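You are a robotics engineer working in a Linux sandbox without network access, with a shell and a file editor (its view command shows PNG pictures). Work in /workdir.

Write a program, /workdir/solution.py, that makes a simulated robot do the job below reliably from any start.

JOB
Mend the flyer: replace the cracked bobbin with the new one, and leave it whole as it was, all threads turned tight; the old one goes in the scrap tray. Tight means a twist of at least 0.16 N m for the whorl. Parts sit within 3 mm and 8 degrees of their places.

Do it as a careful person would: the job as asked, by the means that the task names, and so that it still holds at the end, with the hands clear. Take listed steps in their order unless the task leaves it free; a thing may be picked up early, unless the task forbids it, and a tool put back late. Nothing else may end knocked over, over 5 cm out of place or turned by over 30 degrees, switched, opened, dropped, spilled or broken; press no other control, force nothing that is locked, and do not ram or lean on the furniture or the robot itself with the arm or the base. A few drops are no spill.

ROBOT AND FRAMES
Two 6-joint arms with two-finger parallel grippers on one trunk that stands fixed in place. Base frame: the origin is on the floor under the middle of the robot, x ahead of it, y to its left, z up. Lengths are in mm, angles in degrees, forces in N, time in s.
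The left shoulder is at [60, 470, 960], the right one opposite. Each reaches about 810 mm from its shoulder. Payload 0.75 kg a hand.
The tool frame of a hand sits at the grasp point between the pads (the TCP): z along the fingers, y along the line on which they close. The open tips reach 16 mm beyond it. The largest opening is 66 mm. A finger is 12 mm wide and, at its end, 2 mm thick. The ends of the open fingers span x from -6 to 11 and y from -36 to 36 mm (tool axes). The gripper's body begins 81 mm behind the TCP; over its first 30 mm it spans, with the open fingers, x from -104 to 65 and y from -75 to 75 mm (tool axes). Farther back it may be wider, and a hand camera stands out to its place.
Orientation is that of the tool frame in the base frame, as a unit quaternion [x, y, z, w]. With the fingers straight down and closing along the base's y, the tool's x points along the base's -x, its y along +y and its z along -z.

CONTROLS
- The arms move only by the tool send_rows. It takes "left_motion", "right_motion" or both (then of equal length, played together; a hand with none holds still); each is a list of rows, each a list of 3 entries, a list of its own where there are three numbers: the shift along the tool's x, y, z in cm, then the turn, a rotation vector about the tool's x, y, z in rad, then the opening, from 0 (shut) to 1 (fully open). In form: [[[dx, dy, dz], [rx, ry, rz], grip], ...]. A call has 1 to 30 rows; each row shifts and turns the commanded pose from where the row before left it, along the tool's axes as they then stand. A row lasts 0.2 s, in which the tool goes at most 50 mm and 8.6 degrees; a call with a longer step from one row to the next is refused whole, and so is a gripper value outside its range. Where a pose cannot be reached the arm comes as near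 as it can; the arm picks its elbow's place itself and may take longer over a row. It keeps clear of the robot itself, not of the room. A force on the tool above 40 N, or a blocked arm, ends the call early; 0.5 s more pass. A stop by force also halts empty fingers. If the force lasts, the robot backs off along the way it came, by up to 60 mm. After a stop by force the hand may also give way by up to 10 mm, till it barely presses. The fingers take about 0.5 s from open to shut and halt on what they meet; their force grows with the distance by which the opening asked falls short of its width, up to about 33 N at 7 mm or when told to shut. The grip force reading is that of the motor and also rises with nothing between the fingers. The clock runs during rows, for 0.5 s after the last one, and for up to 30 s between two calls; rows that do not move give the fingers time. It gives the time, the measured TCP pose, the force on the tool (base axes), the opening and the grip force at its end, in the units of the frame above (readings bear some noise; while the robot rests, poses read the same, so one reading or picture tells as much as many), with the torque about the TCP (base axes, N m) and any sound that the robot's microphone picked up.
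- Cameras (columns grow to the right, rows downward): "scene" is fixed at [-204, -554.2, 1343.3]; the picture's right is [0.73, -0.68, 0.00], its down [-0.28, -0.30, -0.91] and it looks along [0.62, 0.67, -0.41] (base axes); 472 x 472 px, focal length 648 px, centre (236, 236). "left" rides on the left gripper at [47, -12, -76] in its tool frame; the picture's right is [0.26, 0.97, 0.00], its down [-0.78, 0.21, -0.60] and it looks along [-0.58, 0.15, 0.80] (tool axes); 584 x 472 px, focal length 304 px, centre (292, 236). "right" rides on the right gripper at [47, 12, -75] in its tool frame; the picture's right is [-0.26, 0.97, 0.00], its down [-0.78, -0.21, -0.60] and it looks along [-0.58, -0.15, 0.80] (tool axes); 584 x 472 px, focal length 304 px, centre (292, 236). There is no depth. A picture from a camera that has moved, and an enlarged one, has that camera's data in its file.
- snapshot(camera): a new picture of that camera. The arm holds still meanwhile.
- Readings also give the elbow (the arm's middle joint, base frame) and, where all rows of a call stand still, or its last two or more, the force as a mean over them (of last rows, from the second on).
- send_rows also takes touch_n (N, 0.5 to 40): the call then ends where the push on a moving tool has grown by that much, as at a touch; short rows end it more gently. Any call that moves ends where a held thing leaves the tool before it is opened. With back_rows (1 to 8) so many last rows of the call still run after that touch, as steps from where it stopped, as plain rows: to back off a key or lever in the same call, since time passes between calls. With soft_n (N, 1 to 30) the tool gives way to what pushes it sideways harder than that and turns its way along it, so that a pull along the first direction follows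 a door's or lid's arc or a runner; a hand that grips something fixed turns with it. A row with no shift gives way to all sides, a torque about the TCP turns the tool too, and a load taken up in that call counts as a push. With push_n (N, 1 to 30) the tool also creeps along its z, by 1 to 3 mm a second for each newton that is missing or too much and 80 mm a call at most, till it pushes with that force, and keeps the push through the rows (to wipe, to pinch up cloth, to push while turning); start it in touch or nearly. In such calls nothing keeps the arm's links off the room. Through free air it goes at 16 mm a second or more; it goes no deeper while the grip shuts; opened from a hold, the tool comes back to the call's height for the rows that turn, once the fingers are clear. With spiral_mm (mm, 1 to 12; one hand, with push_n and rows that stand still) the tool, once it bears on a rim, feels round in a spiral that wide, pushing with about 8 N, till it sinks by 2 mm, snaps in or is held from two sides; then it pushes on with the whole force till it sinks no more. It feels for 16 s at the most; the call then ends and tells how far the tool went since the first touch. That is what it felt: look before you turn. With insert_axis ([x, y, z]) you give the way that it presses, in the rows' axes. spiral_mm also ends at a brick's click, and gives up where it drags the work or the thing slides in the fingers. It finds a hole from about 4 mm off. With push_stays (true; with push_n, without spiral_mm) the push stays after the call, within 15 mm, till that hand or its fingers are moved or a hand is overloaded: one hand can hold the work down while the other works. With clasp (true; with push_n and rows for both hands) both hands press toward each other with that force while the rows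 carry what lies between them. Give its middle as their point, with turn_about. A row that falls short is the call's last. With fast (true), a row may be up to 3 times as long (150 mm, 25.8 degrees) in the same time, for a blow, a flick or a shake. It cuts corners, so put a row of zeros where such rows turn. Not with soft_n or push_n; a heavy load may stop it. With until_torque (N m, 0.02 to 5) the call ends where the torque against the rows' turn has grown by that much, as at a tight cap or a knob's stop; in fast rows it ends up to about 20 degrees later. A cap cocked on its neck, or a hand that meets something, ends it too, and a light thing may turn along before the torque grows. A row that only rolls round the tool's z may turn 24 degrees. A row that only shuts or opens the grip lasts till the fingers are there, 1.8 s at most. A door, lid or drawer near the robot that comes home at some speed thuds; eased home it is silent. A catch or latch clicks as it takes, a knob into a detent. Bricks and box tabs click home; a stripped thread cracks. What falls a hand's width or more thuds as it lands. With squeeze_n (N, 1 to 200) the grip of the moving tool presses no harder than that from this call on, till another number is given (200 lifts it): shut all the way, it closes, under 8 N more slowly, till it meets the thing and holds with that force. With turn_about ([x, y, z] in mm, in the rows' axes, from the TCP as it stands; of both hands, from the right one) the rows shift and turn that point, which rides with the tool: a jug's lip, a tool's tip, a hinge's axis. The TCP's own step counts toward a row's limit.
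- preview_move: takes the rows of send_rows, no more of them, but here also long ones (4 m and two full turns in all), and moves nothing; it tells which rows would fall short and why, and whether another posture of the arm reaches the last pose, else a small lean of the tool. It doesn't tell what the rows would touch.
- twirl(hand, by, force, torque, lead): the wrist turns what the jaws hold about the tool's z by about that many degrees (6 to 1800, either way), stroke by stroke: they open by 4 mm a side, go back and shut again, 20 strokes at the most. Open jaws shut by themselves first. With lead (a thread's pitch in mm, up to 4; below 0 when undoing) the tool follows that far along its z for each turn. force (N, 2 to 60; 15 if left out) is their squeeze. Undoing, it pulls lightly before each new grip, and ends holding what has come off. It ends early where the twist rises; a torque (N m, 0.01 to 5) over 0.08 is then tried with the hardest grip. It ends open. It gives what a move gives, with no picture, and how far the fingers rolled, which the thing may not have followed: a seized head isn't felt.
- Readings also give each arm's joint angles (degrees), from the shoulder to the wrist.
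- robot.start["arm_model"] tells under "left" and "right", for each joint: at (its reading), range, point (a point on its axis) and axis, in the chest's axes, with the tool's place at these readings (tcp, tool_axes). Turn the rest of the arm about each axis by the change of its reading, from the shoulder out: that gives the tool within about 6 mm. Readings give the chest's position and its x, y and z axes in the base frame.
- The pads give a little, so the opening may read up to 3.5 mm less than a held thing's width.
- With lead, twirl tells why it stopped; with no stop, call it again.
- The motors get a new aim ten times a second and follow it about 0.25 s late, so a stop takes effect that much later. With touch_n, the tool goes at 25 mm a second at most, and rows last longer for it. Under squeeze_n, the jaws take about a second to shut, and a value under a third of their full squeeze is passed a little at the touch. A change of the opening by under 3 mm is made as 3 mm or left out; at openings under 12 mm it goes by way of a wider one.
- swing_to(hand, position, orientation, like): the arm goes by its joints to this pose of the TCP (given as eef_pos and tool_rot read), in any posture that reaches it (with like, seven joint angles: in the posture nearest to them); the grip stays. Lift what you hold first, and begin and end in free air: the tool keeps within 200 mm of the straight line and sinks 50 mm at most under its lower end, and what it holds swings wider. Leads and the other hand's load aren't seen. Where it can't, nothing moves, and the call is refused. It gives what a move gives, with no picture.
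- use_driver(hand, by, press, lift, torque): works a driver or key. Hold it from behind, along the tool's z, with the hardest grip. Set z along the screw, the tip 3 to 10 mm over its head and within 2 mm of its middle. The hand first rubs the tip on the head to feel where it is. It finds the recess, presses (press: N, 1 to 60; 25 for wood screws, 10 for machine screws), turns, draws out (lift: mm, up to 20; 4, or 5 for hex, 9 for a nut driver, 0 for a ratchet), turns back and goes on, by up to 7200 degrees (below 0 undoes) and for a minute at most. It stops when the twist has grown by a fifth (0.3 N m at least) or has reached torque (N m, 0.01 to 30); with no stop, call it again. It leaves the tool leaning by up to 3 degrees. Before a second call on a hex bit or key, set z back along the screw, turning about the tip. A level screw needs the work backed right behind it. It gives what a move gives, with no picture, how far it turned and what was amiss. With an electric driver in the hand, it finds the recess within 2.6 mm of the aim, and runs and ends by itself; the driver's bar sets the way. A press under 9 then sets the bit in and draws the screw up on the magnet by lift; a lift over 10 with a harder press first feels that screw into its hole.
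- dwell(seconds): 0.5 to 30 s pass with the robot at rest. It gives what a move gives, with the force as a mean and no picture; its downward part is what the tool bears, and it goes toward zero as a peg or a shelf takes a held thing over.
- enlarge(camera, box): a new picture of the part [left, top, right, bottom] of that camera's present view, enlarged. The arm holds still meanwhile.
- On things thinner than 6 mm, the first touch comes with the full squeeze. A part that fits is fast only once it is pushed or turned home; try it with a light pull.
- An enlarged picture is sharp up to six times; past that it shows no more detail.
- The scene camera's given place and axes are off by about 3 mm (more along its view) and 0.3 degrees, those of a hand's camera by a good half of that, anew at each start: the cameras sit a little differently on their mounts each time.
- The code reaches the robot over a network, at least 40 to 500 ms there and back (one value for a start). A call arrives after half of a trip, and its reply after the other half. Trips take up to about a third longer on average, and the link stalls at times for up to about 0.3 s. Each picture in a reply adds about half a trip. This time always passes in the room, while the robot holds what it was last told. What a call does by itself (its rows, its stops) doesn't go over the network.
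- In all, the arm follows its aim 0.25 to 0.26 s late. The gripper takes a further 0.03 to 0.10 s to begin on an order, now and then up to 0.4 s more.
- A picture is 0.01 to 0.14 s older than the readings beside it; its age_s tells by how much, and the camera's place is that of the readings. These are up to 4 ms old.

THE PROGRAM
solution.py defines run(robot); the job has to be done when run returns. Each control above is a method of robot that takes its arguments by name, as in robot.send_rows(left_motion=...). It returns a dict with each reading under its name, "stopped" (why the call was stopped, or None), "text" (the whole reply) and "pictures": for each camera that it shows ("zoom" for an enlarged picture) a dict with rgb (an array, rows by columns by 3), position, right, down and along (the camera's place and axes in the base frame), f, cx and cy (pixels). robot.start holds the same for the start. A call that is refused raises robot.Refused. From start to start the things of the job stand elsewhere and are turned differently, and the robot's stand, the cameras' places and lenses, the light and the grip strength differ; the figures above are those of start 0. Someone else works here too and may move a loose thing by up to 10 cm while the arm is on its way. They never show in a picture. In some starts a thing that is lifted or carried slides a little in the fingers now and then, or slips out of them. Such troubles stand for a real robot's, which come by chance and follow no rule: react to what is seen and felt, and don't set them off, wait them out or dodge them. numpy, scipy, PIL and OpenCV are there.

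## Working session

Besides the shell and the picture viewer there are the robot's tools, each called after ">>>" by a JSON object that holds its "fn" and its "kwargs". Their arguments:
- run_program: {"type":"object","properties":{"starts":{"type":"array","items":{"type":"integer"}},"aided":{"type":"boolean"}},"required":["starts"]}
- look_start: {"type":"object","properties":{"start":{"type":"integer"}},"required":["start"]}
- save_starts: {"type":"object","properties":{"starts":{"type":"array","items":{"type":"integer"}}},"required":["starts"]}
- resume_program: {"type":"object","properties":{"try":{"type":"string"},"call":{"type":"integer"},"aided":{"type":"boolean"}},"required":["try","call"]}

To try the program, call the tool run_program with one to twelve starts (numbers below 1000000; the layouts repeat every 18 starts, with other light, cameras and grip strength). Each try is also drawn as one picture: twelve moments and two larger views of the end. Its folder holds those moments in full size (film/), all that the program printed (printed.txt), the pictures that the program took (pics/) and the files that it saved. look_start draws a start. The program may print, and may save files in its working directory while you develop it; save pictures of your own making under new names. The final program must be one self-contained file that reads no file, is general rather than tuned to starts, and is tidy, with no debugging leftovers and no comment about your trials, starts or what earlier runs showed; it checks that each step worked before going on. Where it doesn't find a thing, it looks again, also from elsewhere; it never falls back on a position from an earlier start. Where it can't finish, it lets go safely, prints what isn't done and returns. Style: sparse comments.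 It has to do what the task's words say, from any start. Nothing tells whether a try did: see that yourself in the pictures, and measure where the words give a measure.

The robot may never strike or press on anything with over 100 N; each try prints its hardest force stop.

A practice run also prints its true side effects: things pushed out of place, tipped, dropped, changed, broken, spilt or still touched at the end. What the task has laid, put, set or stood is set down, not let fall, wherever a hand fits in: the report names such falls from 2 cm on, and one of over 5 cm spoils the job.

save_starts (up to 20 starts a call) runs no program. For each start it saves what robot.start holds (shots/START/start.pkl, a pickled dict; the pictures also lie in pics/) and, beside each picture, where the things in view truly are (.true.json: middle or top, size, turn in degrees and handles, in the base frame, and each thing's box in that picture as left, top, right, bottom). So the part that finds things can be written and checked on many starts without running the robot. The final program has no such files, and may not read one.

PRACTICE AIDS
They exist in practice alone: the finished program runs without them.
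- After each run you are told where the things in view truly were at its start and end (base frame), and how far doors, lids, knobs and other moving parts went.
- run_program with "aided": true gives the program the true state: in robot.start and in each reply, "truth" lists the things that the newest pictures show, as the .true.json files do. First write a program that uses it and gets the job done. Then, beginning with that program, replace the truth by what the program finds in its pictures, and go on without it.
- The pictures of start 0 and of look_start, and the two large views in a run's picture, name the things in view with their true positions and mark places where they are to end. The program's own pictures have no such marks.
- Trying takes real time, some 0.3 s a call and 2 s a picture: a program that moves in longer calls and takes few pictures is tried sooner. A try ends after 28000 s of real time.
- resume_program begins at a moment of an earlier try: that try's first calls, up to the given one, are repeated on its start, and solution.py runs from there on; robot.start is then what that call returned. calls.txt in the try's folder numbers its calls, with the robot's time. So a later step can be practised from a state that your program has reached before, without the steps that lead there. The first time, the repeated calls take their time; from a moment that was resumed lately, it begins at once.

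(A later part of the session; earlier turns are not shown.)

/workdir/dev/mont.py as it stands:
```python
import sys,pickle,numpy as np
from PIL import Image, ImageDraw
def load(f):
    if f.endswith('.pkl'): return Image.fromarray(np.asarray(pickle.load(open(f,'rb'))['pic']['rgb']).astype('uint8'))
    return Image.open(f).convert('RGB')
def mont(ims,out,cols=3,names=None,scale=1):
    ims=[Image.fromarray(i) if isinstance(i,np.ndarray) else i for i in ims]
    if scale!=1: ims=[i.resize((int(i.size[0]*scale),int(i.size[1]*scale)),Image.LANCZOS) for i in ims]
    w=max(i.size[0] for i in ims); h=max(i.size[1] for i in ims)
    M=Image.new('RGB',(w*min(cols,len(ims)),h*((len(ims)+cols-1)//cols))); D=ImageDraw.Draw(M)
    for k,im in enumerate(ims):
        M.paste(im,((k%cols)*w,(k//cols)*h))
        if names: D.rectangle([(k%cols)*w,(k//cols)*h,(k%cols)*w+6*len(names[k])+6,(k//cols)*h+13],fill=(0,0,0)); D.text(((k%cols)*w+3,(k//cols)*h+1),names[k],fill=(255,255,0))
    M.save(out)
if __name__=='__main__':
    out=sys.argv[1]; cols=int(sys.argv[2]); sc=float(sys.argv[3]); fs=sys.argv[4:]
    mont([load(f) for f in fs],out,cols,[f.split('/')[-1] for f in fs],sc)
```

>>> {"fn": "run_program", "kwargs": {"starts": [7,13,11,9,0,12], "aided": true}}

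```text
start 7: the program ran to its end; ended at 446 s after 270 calls; force stops 0; side effects: none; picture: runs/028_start7/film.png
truly, at the start (base frame, mm): new bobbin middle [398.0, 182.0, 830.0], turned -9.0 degrees; leather collar middle [430.0, 60.0, 945.0], turned -90.0 degrees; whorl middle [430.0, 60.0, 963.0], turned -90.0 degrees; cracked bobbin middle [430.0, 60.0, 888.0], turned -90.0 degrees; scrap tray inside top [415.0, -105.0, 784.0], turned -90.0 degrees; scrap tray middle [415.0, -105.0, 795.0], turned -90.0 degrees; cake of yarn middle [480.0, -285.0, 807.0], turned -90.0 degrees; woven place mat middle [510.0, 374.0, 781.0], its own corners [[661.0, 318.0, 781.0], [660.0, 320.0, 783.0], [363.0, 322.0, 783.0], [361.0, 321.0, 781.0]], 52% lying open
truly, at the end (base frame, mm): new bobbin middle [429.0, 60.0, 888.0], turned -15.0 degrees; leather collar middle [430.0, 60.0, 945.0], turned -45.0 degrees; whorl middle [430.0, 60.0, 963.0], turned 27.0 degrees; cracked bobbin middle [425.0, -101.0, 834.0], turned -67.0 degrees; scrap tray inside top [415.0, -105.0, 784.0], turned -90.0 degrees; cake of yarn middle [440.0, -405.0, 807.0], turned -90.0 degrees
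truly, parts that move: yarn winder crank turns from 0 (shut) to 360 (open) degrees: 0 at the start, 0 to 0 on the way, 0 at the end; fifth handwork table drawer slides from 0 (shut) to 340 (open) mm: 0 at the start, 0 to 0 on the way, 0 at the end; fourth handwork table drawer slides from 0 (shut) to 340 (open) mm: 0 at the start, 0 to 0 on the way, 0 at the end; third handwork table drawer slides from 0 (shut) to 340 (open) mm: 0 at the start, 0 to 0 on the way, 0 at the end
DONE

start 13: the program ran to its end; ended at 712 s after 512 calls; force stops 0; side effects: none; picture: runs/028_start13/film.png
truly, at the start (base frame, mm): new bobbin middle [395.0, -6.0, 830.0], turned 129.0 degrees; leather collar middle [430.0, -90.0, 945.0], turned -90.0 degrees; whorl middle [430.0, -90.0, 963.0], turned -90.0 degrees; cracked bobbin middle [430.0, -90.0, 888.0], turned -90.0 degrees; scrap tray inside top [415.0, -255.0, 784.0], turned -90.0 degrees; scrap tray middle [415.0, -255.0, 795.0], turned -90.0 degrees; cake of yarn middle [480.0, -435.0, 807.0], turned -90.0 degrees; yarn winder crank middle [650.0, -315.0, 882.0], turned to 0.0 degrees (shut 0.0, open 360.0); woven place mat middle [510.0, 224.0, 781.0], its own corners [[661.0, 168.0, 781.0], [660.0, 170.0, 783.0], [363.0, 172.0, 783.0], [361.0, 171.0, 781.0]], 52% lying open; cake of yarn middle [440.0, -555.0, 807.0], turned -90.0 degrees
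truly, at the end (base frame, mm): new bobbin middle [430.0, -90.0, 888.0], turned 117.0 degrees; leather collar middle [430.0, -90.0, 945.0], turned -144.0 degrees; whorl middle [409.0, -174.0, 801.0], turned -52.0 degrees; cracked bobbin middle [411.0, -276.0, 834.0], turned -119.0 degrees; scrap tray inside top [415.0, -256.0, 784.0], turned -90.0 degrees
truly, parts that move: yarn winder crank turns from 0 (shut) to 360 (open) degrees: 0 at the start, -3.2 to 4.5 on the way, 4.5 at the end; fourth handwork table drawer slides from 0 (shut) to 340 (open) mm: 0 at the start, 0 to 0 on the way, 0 at the end; fifth handwork table drawer slides from 0 (shut) to 340 (open) mm: 0 at the start, 0 to 0 on the way, 0 at the end; last handwork table drawer slides from 0 (shut) to 340 (open) mm: 0 at the start, 0 to 0 on the way, 0 at the end; desk fan speed dial turns from 0 (shut) to 120 (open) degrees: 0 at the start, 0 to 0 on the way, 0 at the end
Trying again: the right arm stopped in row 10 (right hand): the held thing left the tool; the commanded pose is now the measured one.
Trying again: the cracked bobbin is not in sight.
Trying again: the right arm stopped in row 7 (right hand): the held thing left the tool; the commanded pose is now the measured one.
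Trying again: the whorl is not in sight.
Trying again: the whorl is not in sight.
Trying again: the whorl is not in sight.
GIVE UP the whorl is not in sight

start 11: the program ran to its end; ended at 519 s after 321 calls; force stops 0; side effects: none; picture: runs/028_start11/film.png
truly, at the start (base frame, mm): new bobbin middle [554.0, -11.0, 830.0], turned 122.0 degrees; leather collar middle [430.0, -90.0, 945.0], turned -90.0 degrees; whorl middle [430.0, -90.0, 963.0], turned -90.0 degrees; cracked bobbin middle [430.0, -90.0, 888.0], turned -90.0 degrees; scrap tray inside top [415.0, -255.0, 784.0], turned -90.0 degrees; scrap tray middle [415.0, -255.0, 795.0], turned -90.0 degrees; cake of yarn middle [480.0, -435.0, 807.0], turned -90.0 degrees; woven place mat middle [510.0, 224.0, 781.0], its own corners [[661.0, 168.0, 781.0], [660.0, 170.0, 783.0], [363.0, 172.0, 783.0], [361.0, 171.0, 781.0]], 52% lying open; yarn winder crank middle [650.0, -315.0, 882.0], turned to 0.0 degrees (shut 0.0, open 360.0)
truly, at the end (base frame, mm): new bobbin middle [431.0, -90.0, 888.0], turned 117.0 degrees; leather collar middle [430.0, -89.0, 945.0], turned -138.0 degrees; whorl middle [430.0, -90.0, 963.0], turned 135.0 degrees; cracked bobbin middle [417.0, -247.0, 834.0], turned -108.0 degrees; scrap tray inside top [415.0, -255.0, 784.0], turned -90.0 degrees
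truly, parts that move: yarn winder crank turns from 0 (shut) to 360 (open) degrees: 0 at the start, -2.8 to 5.6 on the way, 5.6 at the end; fourth handwork table drawer slides from 0 (shut) to 340 (open) mm: 0 at the start, 0 to 0 on the way, 0 at the end; fifth handwork table drawer slides from 0 (shut) to 340 (open) mm: 0 at the start, 0 to 0 on the way, 0 at the end; last handwork table drawer slides from 0 (shut) to 340 (open) mm: 0 at the start, 0 to 0 on the way, 0 at the end; desk fan speed dial turns from 0 (shut) to 120 (open) degrees: 0 at the start, 0 to 0 on the way, 0 at the end; desk fan vanes turns from 0 (shut) to 180 (open) degrees: 0 at the start, 0 to 0 on the way, 0 at the end
DONE

start 9: the program ran to its end; ended at 558 s after 338 calls; force stops 0; side effects: none; picture: runs/028_start9/film.png
truly, at the start (base frame, mm): new bobbin middle [406.0, 194.0, 830.0], turned 91.0 degrees; leather collar middle [430.0, 60.0, 945.0], turned -90.0 degrees; whorl middle [430.0, 60.0, 963.0], turned -90.0 degrees; cracked bobbin middle [430.0, 60.0, 888.0], turned -90.0 degrees; scrap tray inside top [415.0, -105.0, 784.0], turned -90.0 degrees; scrap tray middle [415.0, -105.0, 795.0], turned -90.0 degrees; cake of yarn middle [480.0, -285.0, 807.0], turned -90.0 degrees; woven place mat middle [510.0, 374.0, 781.0], its own corners [[661.0, 318.0, 781.0], [660.0, 320.0, 783.0], [363.0, 322.0, 783.0], [361.0, 321.0, 781.0]], 52% lying open
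truly, at the end (base frame, mm): new bobbin middle [430.0, 60.0, 888.0], turned 82.0 degrees; leather collar middle [430.0, 60.0, 945.0], turned -90.0 degrees; whorl middle [430.0, 60.0, 963.0], turned 64.0 degrees; cracked bobbin middle [406.0, -99.0, 834.0], turned -76.0 degrees; scrap tray inside top [415.0, -105.0, 784.0], turned -90.0 degrees
truly, parts that move: yarn winder crank turns from 0 (shut) to 360 (open) degrees: 0 at the start, 0 to 0 on the way, 0 at the end; fifth handwork table drawer slides from 0 (shut) to 340 (open) mm: 0 at the start, 0 to 0 on the way, 0 at the end; fourth handwork table drawer slides from 0 (shut) to 340 (open) mm: 0 at the start, 0 to 0 on the way, 0 at the end; third handwork table drawer slides from 0 (shut) to 340 (open) mm: 0 at the start, 0 to 0 on the way, 0 at the end; last handwork table drawer slides from 0 (shut) to 340 (open) mm: 0 at the start, 0 to 0 on the way, 0 at the end
Trying again: the left arm stopped in row 7 (left hand): the held thing left the tool; the commanded pose is now the measured one.
DONE

start 0: the program ran to its end; ended at 511 s after 325 calls; force stops 0; side effects: flyer bobbin on the floor; picture: runs/028_start0/film.png
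truly, at the start (base frame, mm): new bobbin middle [338.0, 13.0, 830.0], turned 169.0 degrees; leather collar middle [430.0, 60.0, 945.0], turned -90.0 degrees; whorl middle [430.0, 60.0, 963.0], turned -90.0 degrees; cracked bobbin middle [430.0, 60.0, 888.0], turned -90.0 degrees; scrap tray inside top [415.0, -105.0, 784.0], turned -90.0 degrees; scrap tray middle [415.0, -105.0, 795.0], turned -90.0 degrees; cake of yarn middle [480.0, -285.0, 807.0], turned -90.0 degrees; woven place mat middle [510.0, 374.0, 781.0], its own corners [[661.0, 318.0, 781.0], [660.0, 320.0, 783.0], [363.0, 322.0, 783.0], [361.0, 321.0, 781.0]], 52% lying open
truly, at the end (base frame, mm): new bobbin middle [257.0, 61.0, 52.0], turned -55.0 degrees; leather collar middle [410.0, 241.0, 787.0], turned -31.0 degrees; whorl middle [501.0, 223.0, 790.0], turned -77.0 degrees; cracked bobbin middle [416.0, -105.0, 834.0], turned -74.0 degrees; scrap tray inside top [415.0, -105.0, 784.0], turned -90.0 degrees
truly, parts that move: yarn winder crank turns from 0 (shut) to 360 (open) degrees: 0 at the start, 0 to 0 on the way, 0 at the end; fifth handwork table drawer slides from 0 (shut) to 340 (open) mm: 0 at the start, 0 to 0 on the way, 0 at the end; fourth handwork table drawer slides from 0 (shut) to 340 (open) mm: 0 at the start, 0 to 0 on the way, 0 at the end; third handwork table drawer slides from 0 (shut) to 340 (open) mm: 0 at the start, 0 to 0 on the way, 0 at the end
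Trying again: the new bobbin is not where it was.
Trying again: the new bobbin does not go onto the spindle.
Trying again: the new bobbin does not go onto the spindle.
Trying again: the new bobbin does not go onto the spindle.
GIVE UP the left arm stopped in row 5 (left hand): the held thing left the tool; the commanded pose is now the measured one

start 12: the program ran to its end; ended at 548 s after 336 calls; force stops 0; side effects: none; picture: runs/028_start12/film.png
truly, at the start (base frame, mm): new bobbin middle [489.0, 151.0, 830.0], turned -175.0 degrees; leather collar middle [430.0, 60.0, 945.0], turned -90.0 degrees; whorl middle [430.0, 60.0, 963.0], turned -90.0 degrees; cracked bobbin middle [430.0, 60.0, 888.0], turned -90.0 degrees; scrap tray inside top [415.0, -105.0, 784.0], turned -90.0 degrees; scrap tray middle [415.0, -105.0, 795.0], turned -90.0 degrees; cake of yarn middle [480.0, -285.0, 807.0], turned -90.0 degrees
truly, at the end (base frame, mm): new bobbin middle [430.0, 60.0, 888.0], turned -126.0 degrees; leather collar middle [430.0, 60.0, 945.0], turned -154.0 degrees; whorl middle [430.0, 60.0, 963.0], turned -55.0 degrees; cracked bobbin middle [426.0, -126.0, 834.0], turned -73.0 degrees; scrap tray inside top [415.0, -105.0, 784.0], turned -90.0 degrees
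truly, parts that move: yarn winder crank turns from 0 (shut) to 360 (open) degrees: 0 at the start, 0 to 0 on the way, 0 at the end; fifth handwork table drawer slides from 0 (shut) to 340 (open) mm: 0 at the start, 0 to 0 on the way, 0 at the end; fourth handwork table drawer slides from 0 (shut) to 340 (open) mm: 0 at the start, 0 to 0 on the way, 0 at the end; third handwork table drawer slides from 0 (shut) to 340 (open) mm: 0 at the start, 0 to 0 on the way, 0 at the end
Trying again: the left arm stopped in row 23 (left hand): the held thing left the tool; the commanded pose is now the measured one.
DONE
```

```bash
cd /workdir && for s in 13 9 12 0 11 7; do echo "--- $s"; grep -h -B3 -A1 "STOP.*left the tool" runs/028_start$s/log.txt | grep -v " f[0-9]" | cut -c1-135;  grep -h "< free_spot\|< lift" runs/028_start$s/log.txt | cut -c1-140; done; python3 dev/mont.py /tmp/m.png 2 1 runs/028_start{7,13,11,9,0,12}/map.png
```

```text
--- 13
[104 181s]     ~ 1 rows {'squeeze_n': 40} right p [432.74 -94.95 933.65] q [46.63 20.33 92.08 -3.71 39.18  4.22] lag [ 0.04  0.02  0.01
[104 181s] < close w 53.4 grip N 24.0 (array([ 3.17, -1.18, 14.66]), array([-0.01, -0.02, -1.  ]))
[104 181s] > lift right
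[105 184s] STOP stopped in row 10 (right hand): the held thing left the tool; the commanded pose is now the measured one
[106 185s]     ~ 18 rows  right p [ 432.04  -94.25 1020.55] q [46.65 16.17 81.08 -2.58 54.61  2.85] lag [-0.02 -0.07  0.16  0.04 -0.24 
--
[334 518s] < lift w 43.9 grip N 23.5 (array([ 7.51, -0.38, 24.11]), array([-0.11,  0.02, -0.99]))
[334 518s] > slip_on right 119.5 160
[336 527s] STOP stopped in row 7 (right hand): the held thing left the tool; the commanded pose is now the measured one
[337 528s]     ~ 41 rows  right p [ 412.44  -95.51 1009.87] q [  47.66   44.74   30.55   -1.55  111.92 -156.57] lag [-0.63  0.24 -0.86 
[59 108s] < lift w 43.9 grip N 23.2 (array([-1.01, -1.18, 13.36]), array([-0.  ,  0.01, -1.  ]))
[59 108s] < free_spot (array([ 541.78, -351.43,  780.33]), -45)
[83 148s] < lift w 24.5 grip N 24.4 (array([ 2.87,  0.21, 14.86]), array([-0.  , -0.02, -1.  ]))
[83 148s] < free_spot (array([ 361.78, -471.43,  780.33]), -45)
[210 343s] < lift w 52.4 grip N 23.6 (array([47.43,  1.34, 82.39]), array([-0.48, -0.01, -0.88]))
[234 381s] < lift w 53.4 grip N 23.7 (array([76.34, -0.45, 60.11]), array([-0.78,  0.01, -0.62]))
[273 437s] < lift w 24.1 grip N 23.4 (array([ 4.26, -0.16, 15.09]), array([-0.03,  0.  , -1.  ]))
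[334 518s] < lift w 43.9 grip N 23.5 (array([ 7.51, -0.38, 24.11]), array([-0.11,  0.02, -0.99]))
--- 9
[60 115s] > close left whorl
[61 117s]     ~ 1 rows {'squeeze_n': 40} left p [427.24  58.61 968.58] q [ 47.88  49.38  28.88  -2.05 104.25 156.16] lag [-0.05  0.24 -
[61 117s] < close w 43.3 grip N 33.1 None
[62 119s] STOP stopped in row 7 (left hand): the held thing left the tool; the commanded pose is now the measured one
[63 120s]     ~ 15 rows  left p [450.05  81.59 969.44] q [ 45.31  49.86  27.81  -4.29 105.31  30.87] lag [-0.01  0.15 -0.3  -0.    0.15
[124 235s] < lift w 43.3 grip N 32.9 (array([ 0.33, -0.93, 13.66]), array([ 0.01,  0.  , -1.  ]))
[124 235s] < free_spot (array([537.85, 298.38, 776.91]), -45)
[148 270s] < lift w 24.3 grip N 33.4 (array([ 3.68, -0.17, 15.35]), array([-0.01,  0.  , -1.  ]))
[148 270s] < free_spot (array([342.85, 433.38, 776.91]), 0)
[170 303s] < lift w 52.4 grip N 32.3 (array([60.89, -0.01, 71.75]), array([-0.63,  0.01, -0.78]))
[192 335s] < lift w 54.0 grip N 32.4 (array([49.52,  0.94, 81.92]), array([-0.49, -0.01, -0.87]))
[227 384s] < lift w 24.3 grip N 33.4 (array([ 3.87,  0.01, 15.24]), array([-0.01,  0.  , -1.  ]))
[263 428s] < lift w 44.8 grip N 32.9 (array([ 3.65,  0.21, 15.99]), array([-0.06, -0.04, -1.  ]))
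--- 12
[89 158s] > park left
[89 158s] > free_spot left
[89 158s] < free_spot (array([436.35, 465.44, 785.63]), -90)
[90 164s] STOP stopped in row 23 (left hand): the held thing left the tool; the commanded pose is now the measured one
[90 164s] TEXT heard: thud
[61 111s] < lift w 43.8 grip N 28.0 (array([ 0.47,  0.11, 13.73]), array([-0.  , -0.01, -1.  ]))
[61 111s] < free_spot (array([361.35, 240.44, 785.63]), -90)
[89 158s] < lift w 24.3 grip N 28.9 (array([ 3.1 ,  0.01, 16.06]), array([-0.01, -0.  , -1.  ]))
[89 158s] < free_spot (array([436.35, 465.44, 785.63]), -90)
[168 278s] < lift w 52.8 grip N 28.0 (array([63.66, -0.4 , 73.7 ]), array([-0.64,  0.01, -0.77]))
[187 308s] < lift w 52.8 grip N 29.1 (array([48.17,  1.6 , 82.87]), array([-0.48, -0.01, -0.88]))
[226 367s] < lift w 24.0 grip N 29.0 (array([ 4.94, -0.02, 16.06]), array([ 0., -0., -1.]))
[261 411s] < lift w 44.7 grip N 29.1 (array([ 1.51,  0.13, 16.02]), array([-0.01, -0.01, -1.  ]))
--- 0
[321 503s] < lift w 52.2 grip N 33.0 (array([48.53,  0.02, 81.09]), array([-0.49, -0.  , -0.87]))
[321 503s] > slip_on left 0.0
[322 506s] STOP stopped in row 5 (left hand): the held thing left the tool; the commanded pose is now the measured one
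[322 506s] TEXT heard: thud
[59 113s] < lift w 43.8 grip N 31.6 (array([-0.45,  0.89, 12.91]), array([-0.02,  0.  , -1.  ]))
[59 113s] < free_spot (array([503.96, 225.09, 780.2 ]), 0)
[86 154s] < lift w 24.3 grip N 32.7 (array([ 1.56, -0.18, 15.67]), array([-0.  ,  0.01, -1.  ]))
[86 154s] < free_spot (array([413.96, 240.09, 780.2 ]), 45)
[114 200s] < lift w 52.5 grip N 32.9 (array([61.48,  0.71, 72.69]), array([-0.63, -0.  , -0.78]))
[148 252s] < lift w 52.2 grip N 33.0 (array([48.35,  0.14, 81.49]), array([-0.49, -0.  , -0.87]))
[186 307s] < free_spot (array([368.96, 135.09, 780.2 ]), 0)
[214 346s] < lift w 52.2 grip N 32.7 (array([49.87, -0.33, 81.87]), array([-0.5 ,  0.  , -0.87]))
[242 388s] < free_spot (array([368.96, 135.09, 780.2 ]), 0)
[268 426s] < lift w 52.5 grip N 33.2 (array([50.76,  0.37, 82.98]), array([-0.5 ,  0.  , -0.87]))
[296 468s] < free_spot (array([368.96, 135.09, 780.2 ]), 0)
[321 503s] < lift w 52.2 grip N 33.0 (array([48.53,  0.02, 81.09]), array([-0.49, -0.  , -0.87]))
--- 11
[59 110s] < lift w 43.7 grip N 28.5 (array([ 0.08,  1.91, 12.3 ]), array([-0., -0., -1.]))
[59 110s] < free_spot (array([ 379.27, -402.54,  784.07]), 45)
[91 158s] < lift w 24.3 grip N 29.2 (array([ 1.83,  0.73, 16.41]), array([-0.01, -0.  , -1.  ]))
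[91 158s] < free_spot (array([ 544.27, -357.54,  784.07]), -45)
[115 197s] < lift w 52.4 grip N 27.0 (array([48.98, -1.61, 81.26]), array([-0.49,  0.03, -0.87]))
[135 230s] < lift w 54.0 grip N 29.0 (array([74.46,  0.48, 60.61]), array([-0.77,  0.01, -0.64]))
[199 326s] < lift w 23.9 grip N 29.0 (array([11.28,  0.04, 26.12]), array([-0.09,  0.04, -0.99]))
[239 377s] < lift w 43.7 grip N 28.9 (array([-2.43,  0.31, 16.79]), array([-0.02,  0.  , -1.  ]))
--- 7
[65 121s] < lift w 44.2 grip N 33.3 (array([-0.99, -0.41, 15.  ]), array([ 0.01,  0.  , -1.  ]))
[65 121s] < free_spot (array([547.97, 225.73, 783.98]), -45)
[90 160s] < lift w 24.0 grip N 32.6 (array([ 4.42,  0.77, 17.18]), array([-0.01, -0.01, -1.  ]))
[90 160s] < free_spot (array([337.97, 315.73, 783.98]), 45)
[115 202s] < lift w 51.5 grip N 32.7 (array([45.54,  0.62, 80.15]), array([-0.47,  0.  , -0.88]))
[137 236s] < lift w 52.2 grip N 32.8 (array([47.89,  1.21, 80.96]), array([-0.49, -0.01, -0.87]))
[172 287s] < lift w 24.0 grip N 32.9 (array([ 3.7 ,  0.32, 17.06]), array([ 0.01,  0.  , -1.  ]))
[202 325s] < lift w 44.8 grip N 33.1 (array([ 1.34,  0.28, 17.12]), array([ 0.01,  0.01, -1.  ]))
```

View /tmp/m.png

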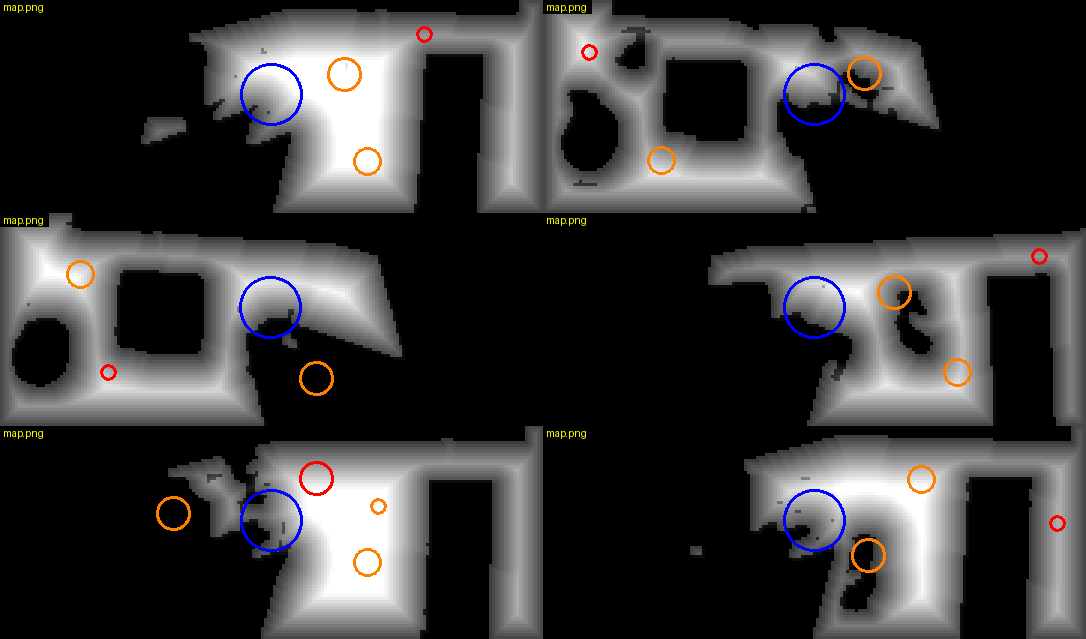

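```bash
cd /workdir && awk -F'[[ ]' '$2>=148 && $2<=186' runs/028_start0/log.txt | grep -v "> \|CHECK" | cut -c1-215 | sed 's/ w [0-9.]* tw [-0-9.]*//' | head -44; echo; awk -F'[[ ]' '$2>=50 && $2<=63' runs/028_start9/log.txt | grep -v "> \|CHECK" | cut -c1-200
```

```text
[148 252s] f148_33 solids 1 score 0.78 p [345.71  96.4  808.23] d [ 0.12 -0.03  0.35] rot [ 0.24  0.07 -0.14]
[148 252s] < lift w 52.2 grip N 33.0 (array([48.35,  0.14, 81.49]), array([-0.49, -0.  , -0.87]))
[149 256s]     ~ 16 rows  left p [ 436.41   61.17 1089.43] q [47.18 19.17 63.19  1.18 68.8  -0.38] lag [-0.15  1.35 -1.07  0.04  0.42 -0.09] F [-5.   5.1 -3.7] b [-0.04 -0.18  0.15  0.21 -0.27  0.26]
[150 260s]     ~ 16 rows  right p [339.94 -78.43 981.37] q [ 55.49   2.53 111.57  -1.68  26.17   2.95] lag [ 0.11  0.34  0.15 -0.64 -0.31  0.92] F [-0.1 -0.5  0.2] b [-0.02 -0.27 -0.07  0.01 -0.08 -0
[151 260s] f151_34 solids 8 score 0.75 p [440.82  62.65 835.73] d [ 1.86  2.56 -2.47] rot [-0.32  0.36  0.77]
[152 260s] f152_35 solids 1 score 0.73 p [434.68  57.45 996.29] d [-1.21 -4.09  1.61] rot [-0.28 -0.83  5.13]
[152 260s] < held [ -4.28  -2.63 158.09] [-0.01  0.    1.  ] grip [45.64 -3.51 81.22] [-0.49 -0.01 -0.87]
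[153 263s]     ~ 4 rows  left p [ 441.46   63.19 1070.64] q [46.36 19.78 65.6   2.11 66.63  0.56] lag [-0.01  0.01 -0.12 -0.16  0.04 -0.28] F [-0.8  1.2 -1.7] b [-0.1   0.17 -0.2   0.22 -0.13  0.23]
[154 264s]     ~ 4 rows  left p [ 442.16   63.79 1071.14] q [46.25 19.79 65.49  2.13 66.72  0.56] lag [ 0.04  0.    0.11 -0.03 -0.16  0.  ] F [-0.3  0.6 -0.6] b [-0.1   0.17 -0.25  0.17 -0.11  0.13]
[155 264s] f155_36 solids 1 score 0.73 p [437.98  61.25 977.49] d [-0.96  0.77 -0.54] rot [0.15 0.11 5.2 ]
[155 264s] < held [ -0.98   1.16 139.28] [ 0. -0.  1.] grip [46.96 -3.69 81.09] [-0.5  -0.01 -0.87]
[156 266s]     ~ 4 rows  left p [ 443.43   62.69 1070.57] q [46.24 19.91 65.53  2.11 66.21  0.58] lag [ 0.02 -0.07 -0.04  0.02  0.19 -0.02] F [-0.8  2.2 -1.8] b [-0.09  0.17 -0.21  0.16 -0.17  0.13]
[157 268s]     ~ 4 rows  left p [ 443.34   62.68 1070.67] q [46.3  19.93 65.47  1.97 66.29  0.5 ] lag [-0.02 -0.04  0.06  0.14  0.07  0.08] F [ 0.  -0.3 -0.7] b [-0.08  0.15 -0.22  0.16 -0.1   0.13]
[158 269s]     ~ 4 rows  left p [ 442.34   62.09 1070.26] q [46.41 19.94 65.48  1.99 66.37  0.5 ] lag [-0.07 -0.04 -0.01 -0.02  0.05  0.  ] F [-1.5  0.8 -0.4] b [-0.09  0.13 -0.2   0.21 -0.08  0.15]
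[159 270s]     ~ 4 rows  left p [ 442.74   62.59 1070.26] q [46.34 19.92 65.53  1.99 66.34  0.46] lag [-0.01  0.02 -0.05 -0.01  0.07  0.04] F [ 1.8 -1.4  0.1] b [-0.11  0.12 -0.21  0.21 -0.06  0.15]
[160 270s] f160_37 solids 1 score 0.73 p [438.91  59.83 976.8 ] d [ 0.01 -0.06  0.2 ] rot [ 0.08 -0.11  5.22]
[160 270s] < held [ -0.04  -0.25 138.6 ] [-0. -0.  1.] grip [46.82 -3.73 80.94] [-0.5  -0.01 -0.87]
[161 273s]     ~ 7 rows  left p [ 441.82   60.1  1046.63] q [46.41 19.88 70.14  2.64 61.63  0.61] lag [-0.14 -0.2   0.87 -0.47 -0.41 -0.04] F [ 1.8 -4.   2.4] b [-0.12  0.13 -0.22  0.21 -0.04  0.17]
[162 273s] f162_38 solids 1 score 0.74 p [436.75  57.74 953.14] d [-0.68  1.19 -0.08] rot [0.36 0.61 5.17]
[162 273s] < held [ -2.21  -2.34 114.94] [ 0.01 -0.01  1.  ] grip [48.02 -3.42 80.34] [-0.51 -0.02 -0.86]
[163 275s]     ~ 6 rows  left p [ 441.44   60.01 1071.4 ] q [46.36 20.29 64.7   2.8  66.96  0.4 ] lag [ 0.05 -0.16  0.28 -0.26 -0.41 -0.04] F [-0.5  0.4 -0.5] b [-0.12  0.13 -0.22  0.21 -0.04  0.17]
[164 275s] f164_39 solids 1 score 0.74 p [435.86  56.91 977.97] d [ 0.11 -0.82  0.03] rot [-0.15  0.87  5.15]
[164 275s] < held [ -3.1   -3.17 139.77] [0.02 0.   1.  ] grip [47.42 -3.9  80.65] [-0.5  -0.01 -0.87]
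[165 277s]     ~ 4 rows  left p [ 444.73   62.09 1068.56] q [46.14 20.22 65.42  2.26 66.07  0.45] lag [ 0.15 -0.47  0.19 -0.25  0.08 -0.1 ] F [ 1.2 -2.  -0.5] b [-0.12  0.13 -0.22  0.21 -0.04  0.17]
[166 279s]     ~ 4 rows  left p [ 442.77   62.4  1068.2 ] q [46.21 20.24 65.28  2.44 66.72  0.35] lag [-0.04 -0.38  0.14 -0.19 -0.38  0.09] F [-1.4  0.9 -1.2] b [-0.06 -0.04 -0.15  0.12 -0.01  0.13]
[167 280s]     ~ 4 rows  left p [ 445.42   62.8  1070.33] q [45.82 20.2  65.14  2.91 66.31  0.87] lag [ 0.24 -0.26  0.14 -0.47  0.16 -0.51] F [ 0.4 -0.4 -0.6] b [-0.08 -0.17 -0.11  0.05 -0.14  0.17]
[168 282s]     ~ 4 rows  left p [ 444.23   63.49 1072.14] q [45.94 19.98 65.1   2.66 66.64  0.85] lag [-0.07  0.17  0.04  0.25 -0.02  0.02] F [-1.5  2.6 -1.7] b [ 0.01 -0.27 -0.06 -0.11 -0.09 -0.01]
[169 282s] f169_40 solids 1 score 0.74 p [439.46  60.24 978.79] d [ 0.12 -0.24  0.11] rot [-0.13  0.41  5.19]
[169 282s] < held [  0.51   0.15 140.58] [0.01 0.   1.  ] grip [47.13 -3.97 80.69] [-0.5  -0.01 -0.87]
[170 284s]     ~ 7 rows  left p [ 443.49   63.36 1060.53] q [46.25 18.33 70.52  1.98 60.82  0.67] lag [ 0.16  0.22  0.84 -0.1  -0.03 -0.34] F [ 5.  -5.3  9.1] b [-0.02 -0.21 -0.04 -0.03 -0.09 -0.01]
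[171 284s] f171_41 solids 1 score 0.73 p [440.56  59.78 967.16] d [-1.14  1.45  0.01] rot [-0.44 -0.69  5.27]
[171 284s] < held [  1.6   -0.31 128.96] [-0.01  0.01  1.  ] grip [48.7  -3.83 79.71] [-0.52 -0.01 -0.86]
[172 287s]     ~ 5 rows  left p [ 442.11   64.56 1071.51] q [46.27 18.28 68.37  1.94 63.39  0.52] lag [-0.02  0.15 -0.11 -0.   -0.42  0.07] F [ 0.3  1.5 -1.3] b [-0.02 -0.21 -0.04 -0.03 -0.09 -0.01]
[173 287s] f173_42 solids 1 score 0.73 p [439.01  61.32 978.04] d [ 0.28 -0.07 -0.1 ] rot [-0.21 -0.51  5.31]
[173 287s] < held [  0.05   1.23 139.83] [-0.01  0.    1.  ] grip [48.54 -3.67 79.92] [-0.51 -0.01 -0.86]
[174 289s]     ~ 4 rows  left p [ 441.61   63.86 1071.92] q [46.42 18.27 68.33  1.74 63.37  0.48] lag [-0.06  0.04  0.04  0.2  -0.16  0.04] F [ 0.3 -1.1  0.1] b [-0.02 -0.21 -0.04 -0.03 -0.09 -0.01]
[175 290s]     ~ 4 rows  left p [ 441.59   62.76 1071.93] q [46.48 18.23 68.49  1.81 62.94  0.33] lag [-0.02  0.05 -0.15 -0.07  0.3   0.14] F [ 0.6 -1.3 -0.7] b [-0.04 -0.19 -0.03  0.05 -0.15  0.01]
[176 292s]     ~ 4 rows  left p [ 441.62   64.66 1069.91] q [46.33 18.18 68.81  1.84 63.08  0.6 ] lag [ 0.08  0.02 -0.32 -0.03  0.02 -0.27] F [-0.2 -0.7 -1.2] b [-0.04 -0.17 -0.08  0.02 -0.04  0.06]
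[177 293s]     ~ 4 rows  left p [ 441.49   62.46 1070.32] q [46.44 18.3  68.68  2.03 62.76  0.54] lag [-0.01 -0.06  0.13 -0.19  0.03  0.06] F [ 3.3 -4.7  1.9] b [-0.01 -0.17 -0.2   0.01 -0.04 -0.04]
[178 295s]     ~ 4 rows  left p [ 440.92   63.87 1069.39] q [46.41 18.26 68.76  1.95 63.13  0.5 ] lag [-0.08  0.01 -0.09  0.08 -0.21  0.04] F [-2.5  1.9 -2.8] b [-0.02 -0.19 -0.15 -0.06 -0.03 -0.01]
[179 295s] f179_43 solids 1 score 0.72 p [437.5   60.85 975.86] d [-0.17  0.1  -0.06] rot [-0.15 -0.41  5.2 ]
[179 295s] < held [ -1.46   0.77 137.66] [-0.01  0.    1.  ] grip [48.74 -3.72 79.87] [-0.51 -0.01 -0.86]
[180 296s]     ~ 4 rows  left p [ 442.69   63.86 1072.14] q [46.29 18.22 68.47  1.88 62.96  0.42] lag [ 0.06 -0.15  0.29  0.06 -0.17  0.07] F [-0.7 -0.1 -2.2] b [-0.05 -0.18 -0.18 -0.03 -0.1   0.  ]
[181 298s]     ~ 4 rows  left p [ 441.39   63.06 1072.24] q [46.52 18.19 68.48  1.67 63.03  0.26] lag [-0.14  0.01 -0.    0.21  0.03  0.16] F [-1.1  1.1 -1.9] b [-0.02 -0.24 -0.08 -0.01 -0.16  0.03]

[50 96s]     ~ 1 rows  left p [427.62  58.32 970.02] q [  47.93   50.35   26.74   -2.2   105.64 -160.12] lag [-0.07 -0.1   0.84  0.19 -0.64  0.05] F [-4.2  3.7 -2.3] w 61.6 tw -0.03 b [-0.02 -0.28  0.
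[51 99s]     ~ 15 rows  left p [427.29  58.64 969.24] q [ 47.89  49.9   27.74  -2.08 105.06 159.13] lag [-0.03  0.35 -0.17  0.04 -0.06  0.79] F [ 0.7 -1.7  0.8] w 61.6 tw -0.04 b [-0.02 -0.28  0.79 -0
[52 100s]     ~ 4 rows  left p [429.09  58.16 965.72] q [ 47.78  49.46  29.29  -2.08 103.51 155.92] lag [ 0.07  0.23 -0.46  0.05  0.62  0.14] F [ 5.3 -4.2  3.3] w 61.6 tw 0.00 b [-0.02 -0.28  0.79 -0.
[53 102s]     ~ 4 rows  left p [428.33  57.88 965.29] q [ 47.87  49.55  29.19  -2.11 103.68 155.83] lag [ 0.   -0.09  0.1   0.02  0.12  0.08] F [-1.   2.  -0.8] w 61.6 tw 0.04 b [ 0.   -0.2   0.62  0.
[54 103s]     ~ 1 rows {'squeeze_n': 40} left p [428.75  57.55 966.17] q [ 47.82  50.43  27.34  -1.98 104.84 155.78] lag [ 0.05 -0.93  1.92 -0.11 -1.08  0.11] F [-6.5  7.  -2.7] w 44.8 tw -0.01 b [ 0.
[54 103s] < close w 44.8 grip N 32.8 None
[55 107s]     ~ 15 rows  left p [427.63  58.2  966.49] q [  47.87   49.33   29.39   -2.02  103.73 -159.66] lag [-0.02  0.16 -0.12 -0.03  0.02 -0.49] F [ 2.5 -3.   1.3] w 44.8 tw -0.01 b [ 0.   -0.23  
[56 108s]     ~ 5 rows  left p [427.74  58.47 972.27] q [  47.97   48.41   30.01   -2.44  103.3  -159.83] lag [-0.1  -0.1  -1.2   0.31  0.75  0.25] F [ 7.2 -7.6  2.7] w 44.8 tw -0.00 b [ 0.   -0.23  0
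[57 109s]     ~ 1 rows  left p [427.46  58.3  970.16] q [  48.     48.36   30.52   -2.41  102.96 -159.88] lag [-0.03  0.05 -0.5  -0.03  0.34  0.05] F [ 0.4 -1.  -0.5] w 44.8 tw -0.04 b [ 0.   -0.23  0
[58 110s]     ~ 1 rows  left p [427.38  58.72 969.44] q [  47.97   48.29   30.78   -2.38  102.88 -159.8 ] lag [ 0.    0.11 -0.76 -0.06  0.42 -0.03] F [ 3.9 -4.2  0.6] w 60.8 tw -0.01 b [ 0.   -0.23  0
[59 114s]     ~ 15 rows  left p [427.16  59.04 971.05] q [ 47.95  48.23  30.59  -2.34 103.1  158.96] lag [ 0.04  0.18 -0.58 -0.14  0.2   0.87] F [ 3.8 -3.6  1.6] w 60.8 tw -0.03 b [ 0.   -0.23  0.66  
[60 115s]     ~ 4 rows  left p [427.65  58.95 968.57] q [ 47.81  49.61  28.45  -1.98 104.55 156.12] lag [ 0.04  0.02  0.38 -0.06 -0.41 -0.06] F [-5.1  5.2 -2.3] w 60.8 tw -0.04 b [ 0.   -0.23  0.66  0
[61 117s]     ~ 1 rows {'squeeze_n': 40} left p [427.24  58.61 968.58] q [ 47.88  49.38  28.88  -2.05 104.25 156.16] lag [-0.05  0.24 -0.19  0.03  0.03 -0.08] F [-2.8  3.6 -0.1] w 43.3 tw -0.00 b [ 0.
[61 117s] < close w 43.3 grip N 33.1 None
[62 119s] STOP stopped in row 7 (left hand): the held thing left the tool; the commanded pose is now the measured one
[63 120s]     ~ 15 rows  left p [450.05  81.59 969.44] q [ 45.31  49.86  27.81  -4.29 105.31  30.87] lag [-0.01  0.15 -0.3  -0.    0.15  0.02] F [0.4 0.1 0.1] w 0.0 tw 0.02 b [ 0.02 -0.23  0.79 -0.01 
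[63 120s] ! unscrew the left arm stopped in row 7 (left hand): the held thing left the tool; the commanded pose is now the measured one
```

```bash
cd /workdir && awk -F'[[ ]' '$2>=26 && $2<=124' runs/028_start9/log.txt | grep "15 rows\|5 rows\|7 rows\|seated\| f[0-9]\|==\|> unscrew\|squeeze" | cut -c1-200 | sed 's/ lag \[[^]]*\]//; s/ b \[.*//; s/    ~//; s/{.squeeze_n.: 40}/S/' | cut -c1-150; grep -h "< survey" runs/028_start9/log.txt | cut -c1-60
```

```text
[31 55s]  1 rows S left p [428.13  58.19 963.81] q [ 47.85  50.21  28.22  -2.04 104.48 156.44] F [-2.4  1.6  0.2] w 44.8 tw 0.03
[35 64s]  15 rows  left p [428.09  57.44 962.94] q [ 47.92  49.97  28.85  -2.08 103.89 159.32] F [-1.5  0.7 -0.6] w 60.8 tw 0.01
[37 67s]  1 rows S left p [428.73  57.8  960.11] q [ 47.83  50.2   28.96  -2.03 103.76 156.21] F [-4.9  6.  -4.5] w 43.3 tw 0.02
[38 71s]  15 rows  left p [428.01  57.41 960.93] q [  47.87   50.12   28.96   -1.91  103.81 -159.69] F [-0.1  0.6 -0.7] w 43.3 tw -0.05
[40 76s]  15 rows  left p [428.29  57.84 960.44] q [ 47.87  49.6   30.04  -2.07 103.07 159.08] F [ 5.5 -5.9  2.3] w 61.6 tw -0.02
[42 79s]  1 rows S left p [429.02  57.47 963.82] q [ 47.85  50.74  27.19  -2.1  104.89 156.  ] F [-6.5  7.2 -2.5] w 44.8 tw -0.00
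[43 82s]  15 rows  left p [427.75  57.82 964.28] q [  47.88   49.5    29.48   -2.    103.57 -159.43] F [ 6.6 -8.6  8.5] w 44.8 tw -0.04
[45 87s]  15 rows  left p [427.88  58.01 966.35] q [ 47.91  49.84  28.44  -2.14 104.34 159.22] F [ 1.6 -0.1  0.3] w 60.8 tw -0.00
[48 91s]  1 rows S left p [427.93  57.9  967.71] q [ 47.88  50.86  26.21  -2.03 105.86 155.76] F [-5.3  6.4  0.3] w 43.3 tw 0.01
[49 94s]  15 rows  left p [428.09  58.13 968.44] q [  47.87   50.33   27.08   -2.1   105.27 -159.34] F [-7.5  7.5 -2.2] w 43.3 tw -0.01
[51 99s]  15 rows  left p [427.29  58.64 969.24] q [ 47.89  49.9   27.74  -2.08 105.06 159.13] F [ 0.7 -1.7  0.8] w 61.6 tw -0.04
[54 103s]  1 rows S left p [428.75  57.55 966.17] q [ 47.82  50.43  27.34  -1.98 104.84 155.78] F [-6.5  7.  -2.7] w 44.8 tw -0.01
[55 107s]  15 rows  left p [427.63  58.2  966.49] q [  47.87   49.33   29.39   -2.02  103.73 -159.66] F [ 2.5 -3.   1.3] w 44.8 tw -0.01
[56 108s]  5 rows  left p [427.74  58.47 972.27] q [  47.97   48.41   30.01   -2.44  103.3  -159.83] F [ 7.2 -7.6  2.7] w 44.8 tw -0.00
[59 114s]  15 rows  left p [427.16  59.04 971.05] q [ 47.95  48.23  30.59  -2.34 103.1  158.96] F [ 3.8 -3.6  1.6] w 60.8 tw -0.03
[61 117s]  1 rows S left p [427.24  58.61 968.58] q [ 47.88  49.38  28.88  -2.05 104.25 156.16] F [-2.8  3.6 -0.1] w 43.3 tw -0.00
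[63 120s]  15 rows  left p [450.05  81.59 969.44] q [ 45.31  49.86  27.81  -4.29 105.31  30.87] F [0.4 0.1 0.1] w 0.0 tw 0.02
[67 128s] f067_10 solids 10 score 0.25 p [423.07  55.02 834.25] d [-4.78 -3.36 -0.65] rot [ 2.13 -0.87  0.02]
[68 128s] f068_11 solids 10 score 0.74 p [409.04  45.46 836.21] d [-18.81 -12.92   1.3 ] rot [-2.2   2.12 -1.68]
[68 128s] > seated whorl left 8
[69 128s] f069_12 solids 10 score 0.75 p [427.9   58.39 834.89] d [ 0.05  0.   -0.02] rot [ 0.   -0.    0.17]
[70 128s] f070_13 solids 1 score 0.80 p [427.94  58.33 954.45] d [ 0.09 -0.05  2.37] rot [0.09 0.12 0.17]
[70 128s] < seated True
[70 128s] > unscrew 
[73 139s] f073_14 solids 11 score 0.56 p [440.33  68.64 840.47] d [12.48 10.26  5.56] rot [ 2.23 -1.84  2.  ]
[75 142s] f075_15 solids 11 score 0.55 p [429.6   57.91 830.31] d [ 1.75 -0.47 -4.6 ] rot [-0.06 -0.27  0.23]
[83 152s]  1 rows S left p [428.28  58.15 962.2 ] q [ 47.93  51.5   26.01  -2.21 105.96 155.86] F [-2.4  3.  -0.2] w 43.3 tw -0.01
[87 162s]  15 rows  left p [427.37  58.89 962.21] q [ 47.91  50.87  27.23  -2.07 105.43 159.22] F [ 3.8 -4.8  2. ] w 60.4 tw 0.03
[91 168s]  1 rows S left p [428.34  58.33 965.78] q [ 47.81  49.98  28.23  -1.98 104.39 155.88] F [ 2.3 -2.9  2.2] w 44.8 tw 0.02
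[92 172s]  15 rows  left p [427.76  58.53 965.67] q [  47.85   49.74   28.72   -1.98  104.2  -159.22] F [ 4.4 -4.6  3.5] w 44.8 tw -0.06
[94 176s]  15 rows  left p [427.46  58.37 966.86] q [ 47.86  50.04  27.92  -1.92 104.78 159.11] F [-5.1  5.9 -2.4] w 60.8 tw -0.01
[96 179s]  1 rows S left p [428.1   58.5  967.21] q [ 47.81  49.64  28.6   -1.95 104.19 155.99] F [ 2.6 -2.5  0.8] w 43.3 tw -0.02
[97 183s]  15 rows  left p [427.6   58.   966.12] q [  47.87   49.46   29.16   -1.91  103.79 -159.58] F [ 3.  -3.2  1.2] w 43.3 tw 0.02
[99 187s]  15 rows  left p [427.51  57.91 968.01] q [ 47.9   49.85  28.05  -1.96 104.58 159.45] F [ 2.1 -1.8  0. ] w 61.6 tw -0.00
[101 190s]  1 rows S left p [428.23  58.   968.69] q [ 47.87  50.27  27.11  -2.05 105.13 155.99] F [-3.7  5.6 -0.3] w 44.8 tw 0.01
[102 194s]  15 rows  left p [427.68  58.47 967.33] q [  47.83   49.2    29.42   -1.94  103.68 -159.64] F [ 3.5 -5.1  2.9] w 44.8 tw 0.01
[104 199s]  15 rows  left p [427.7   58.68 969.31] q [ 47.85  49.54  28.38  -2.02 104.46 159.15] F [ 0.8 -0.1  0.9] w 60.8 tw 0.02
[106 202s]  1 rows S left p [427.92  58.85 963.33] q [ 47.86  49.72  29.21  -2.09 103.9  156.07] F [-4.2  4.1 -0.3] w 43.3 tw -0.03
[107 205s]  15 rows  left p [428.11  58.74 964.13] q [  47.84   49.89   28.74   -2.06  104.17 -159.52] F [ 1.3 -1.1  0.4] w 43.3 tw -0.01
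[108 207s]  5 rows  left p [428.77  58.35 971.55] q [  47.86   49.6    27.84   -2.27  104.58 -159.4 ] F [-1.4  1.4 -3. ] w 43.3 tw -0.04
[111 212s]  15 rows  left p [428.51  58.77 972.82] q [ 47.88  49.8   27.2   -2.33 105.16 159.22] F [-1.5  1.7 -1.4] w 61.6 tw 0.00
[113 215s]  1 rows S left p [427.69  58.47 968.32] q [ 47.86  49.41  28.83  -2.02 104.1  156.17] F [-1.8  3.4  0. ] w 44.8 tw 0.02
[114 219s]  15 rows  left p [427.35  58.49 969.75] q [  47.82   49.31   28.75   -1.84  104.21 -159.22] F [-0.3  1.1 -1. ] w 44.8 tw 0.02
[115 220s]  5 rows  left p [428.06  58.81 976.14] q [  47.82   48.9    28.29   -2.12  104.44 -159.3 ] F [ 2.  -0.9 -0.5] w 44.8 tw -0.01
[118 226s]  15 rows  left p [427.88  59.6  978.52] q [ 47.82  48.93  27.77  -2.23 105.   159.26] F [ 0.  -1.2  0.9] w 60.8 tw -0.02
[120 229s]  1 rows S left p [427.84  58.53 969.58] q [ 47.84  50.19  27.1   -1.99 105.31 156.36] F [-5.9  6.5  0.1] w 43.3 tw 0.03
[121 232s]  15 rows  left p [428.    58.5  970.02] q [  47.8    49.91   27.54   -1.93  104.96 -159.41] F [-5.6  6.  -0.7] w 43.3 tw -0.03
[122 234s]  5 rows  left p [428.77  57.91 979.99] q [  47.84   48.16   28.96   -2.22  103.59 -159.46] F [ 6.9 -6.8  1.3] w 43.3 tw 0.01
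[123 235s]  5 rows  left p [429.6   57.11 989.01] q [  47.87   47.21   29.04   -2.44  103.1  -159.12] F [ 7.  -8.5  2.4] w 43.3 tw 0.04
[124 235s] f124_16 solids 1 score 0.75 p [431.18  56.47 975.42] d [1.11 0.05 2.  ] rot [-2.14 -2.7  -0.02]
[20 32s] < survey [427.85  58.38 834.91] [('left', array([-9
```

```bash
cd /workdir && awk -F'[[ ]' '$2>=106 && $2<=116' runs/028_start13/log.txt | grep " f[0-9]\|seated" | cut -c1-150; echo; awk -F'[[ ]' '$2>=290 && $2<=337' runs/028_start13/log.txt | grep "aimed t\|squeeze\|touch\|lift\|STOP\|plan\|< seat" | sed 's/ lag \[[^]]*\]//; s/ b \[.*//; s/    ~//; s/{.squeeze_n.: 40}/S/' | cut -c1-170; echo;  for s in 7 9 12 11; do grep -h "< aimed" runs/028_start$s/log.txt | sed 's/.*off//' | tr '\n' ' '; echo; done; grep -h "STOP" runs/028*/log.txt | cut -d: -f2 | sort | uniq -c
```

```text
[110 193s] f110_23 solids 8 score 0.43 p [431.59 -93.32 838.14] d [-0.19  3.11 -0.19] rot [0.28 0.49 0.97]
[110 193s] > seated cracked bobbin right 2.5
[111 193s] f111_24 solids 8 score 0.44 p [432.19 -95.87 838.5 ] d [0.41 0.57 0.16] rot [ 0.39 -0.38  0.41]
[112 193s] f112_25 solids 1 score 0.78 p [429.4  -98.37 839.11] d [-2.38 -1.94 -0.05] rot [-0.13  0.06  0.04]
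[112 193s] < seated False
[114 193s] f114_26 solids 1 score 0.15 p [ 387.2  -219.11  774.27] d [-9.64  4.88 -6.06] rot [-0. -0.  0.]
[115 193s] f115_27 solids 1 score 0.20 p [ 464.88 -217.95  787.52] d [10.04 -2.3   7.19] rot [-0. -0. -0.]
[116 193s] f116_28 solids 1 score 0.21 p [ 468.62 -234.4   779.74] d [-2.53  1.72 -0.59] rot [ 0. -0. -0.]

[294 467s]  5 rows {'touch_n': 20} right p [434.73 -93.55 953.25] q [46.48 39.03 51.69 -3.08 89.51  3.4 ] F [ 3.8  3.6 12.4] w 24.1 tw 0.00
[301 471s] < seated True
[301 471s] > plan whorl 
[301 471s] < plan ('right', (0, -15))
[301 471s] > plan whorl 
[301 471s] < plan ('right', (0, -15))
[305 478s] < aimed tool off [  0.2    1.5  -65.25]
[307 480s] < aimed tool off [  0.6   -1.34 -32.31]
[313 490s]  6 rows {'touch_n': 20} right p [ 549.61 -350.35  809.07] q [15.5  39.17 80.29 -3.95 58.   21.72] F [-2.6 -3.9 18.3] w 61.2 tw -0.36
[315 491s] < aimed tool off [ -6.55   0.24 -12.06]
[321 500s]  7 rows {'touch_n': 20} right p [ 548.35 -348.42  807.28] q [15.68 38.64 81.74 -3.86 56.08 22.05] F [-6.2 -5.7 23.1] w 61.2 tw -0.55
[323 501s] < aimed tool off [ -4.29   1.79 -11.52]
[329 513s]  9 rows {'touch_n': 20} right p [ 549.29 -346.91  804.75] q [15.8  38.24 83.14 -4.03 53.53 22.49] F [-4.4 -6.8 28.7] w 61.2 tw -0.59
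[331 514s] < aimed tool off [-5.51  3.04 -8.33]
[332 516s]  1 rows S right p [ 548.3  -346.94  804.84] q [15.85 38.21 83.17 -4.06 53.79 22.43] F [ 7.5 -1.   9.1] w 43.9 tw -0.22
[332 516s] > lift right
[334 518s] < lift w 43.9 grip N 23.5 (array([ 7.51, -0.38, 24.11]), array([-0.11,  0.02, -0.99]))
[336 527s] STOP stopped in row 7 (right hand): the held thing left the tool; the commanded pose is now the measured one

 [  0.35  -1.05 -76.73]  [ -0.13   1.26 -33.34]  [-0.8   1.03 -0.71]  [  0.84  -1.82 -62.16]  [  0.42   0.23 -30.86]  [  0.51  -0.59 -64.07]  [  1.89  -1.7  -30.58]  [ -2.11  -0.48 -63.92]  [ -1.18  -0.95 -31.55]  [-1.37 -1.28 -0.72]  [  0.25   0.12 -64.57]  [ -0.8   -0.78 -31.6 ]  [-1.52 -0.37 -1.36] 
 [ -1.36   1.89 -69.79]  [  1.39  -2.35 -31.17]  [-0.97 -0.7   0.77]  [  0.46  13.6  -61.48]  [ -0.16   1.07 -31.32]  [  2.5   -3.43 -64.6 ]  [ -0.08   2.77 -31.6 ]  [  6.74  -6.75 -65.03]  [  0.98   0.22 -29.21]  [-0.77  0.39  0.71]  [  1.02  -0.21 -66.36]  [  0.14  -1.13 -31.28]  [-1.89 -1.92  0.09] 
 [ -1.6   -0.92 -71.15]  [  1.01   2.22 -35.39]  [0.63 0.71 0.38]  [ -0.6    0.34 -64.85]  [ -1.81  -0.37 -32.99]  [  7.34  -1.24 -61.37]  [ -0.23   1.68 -30.73]  [  6.67   5.97 -65.4 ]  [ -1.12   0.53 -31.83]  [-1.9  -1.05 -0.17]  [ -0.74   2.96 -70.05]  [ -0.8    0.35 -34.52]  [-1.    0.58 -0.01] 
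 [ -1.39  -3.81 -66.26]  [ -1.2    0.61 -27.73]  [0.41 1.05 0.02]  [  0.98  -8.35 -65.44]  [  0.65  -0.66 -32.09]  [ -1.28   0.38 -63.27]  [  2.56  -0.74 -31.67]  [ -0.69   6.03 -71.17]  [ -0.79  -2.96 -33.78]  [ -7.58  -3.2  -15.95]  [ -7.89  -1.44 -12.94]  [ -6.35   0.45 -11.32]  [  5.7    2.56 -65.39]  [  1.45   0.17 -30.61]  [ 0.57 -1.13 -1.35] 
      5  the force on the tool changed by as much as was asked; the commanded pose now lies on the row's line, as far along as the tool got
      5  the held thing left the tool; the commanded pose is now the measured one
      4  the torque grew by the amount asked; the commanded pose is now the measured one
```

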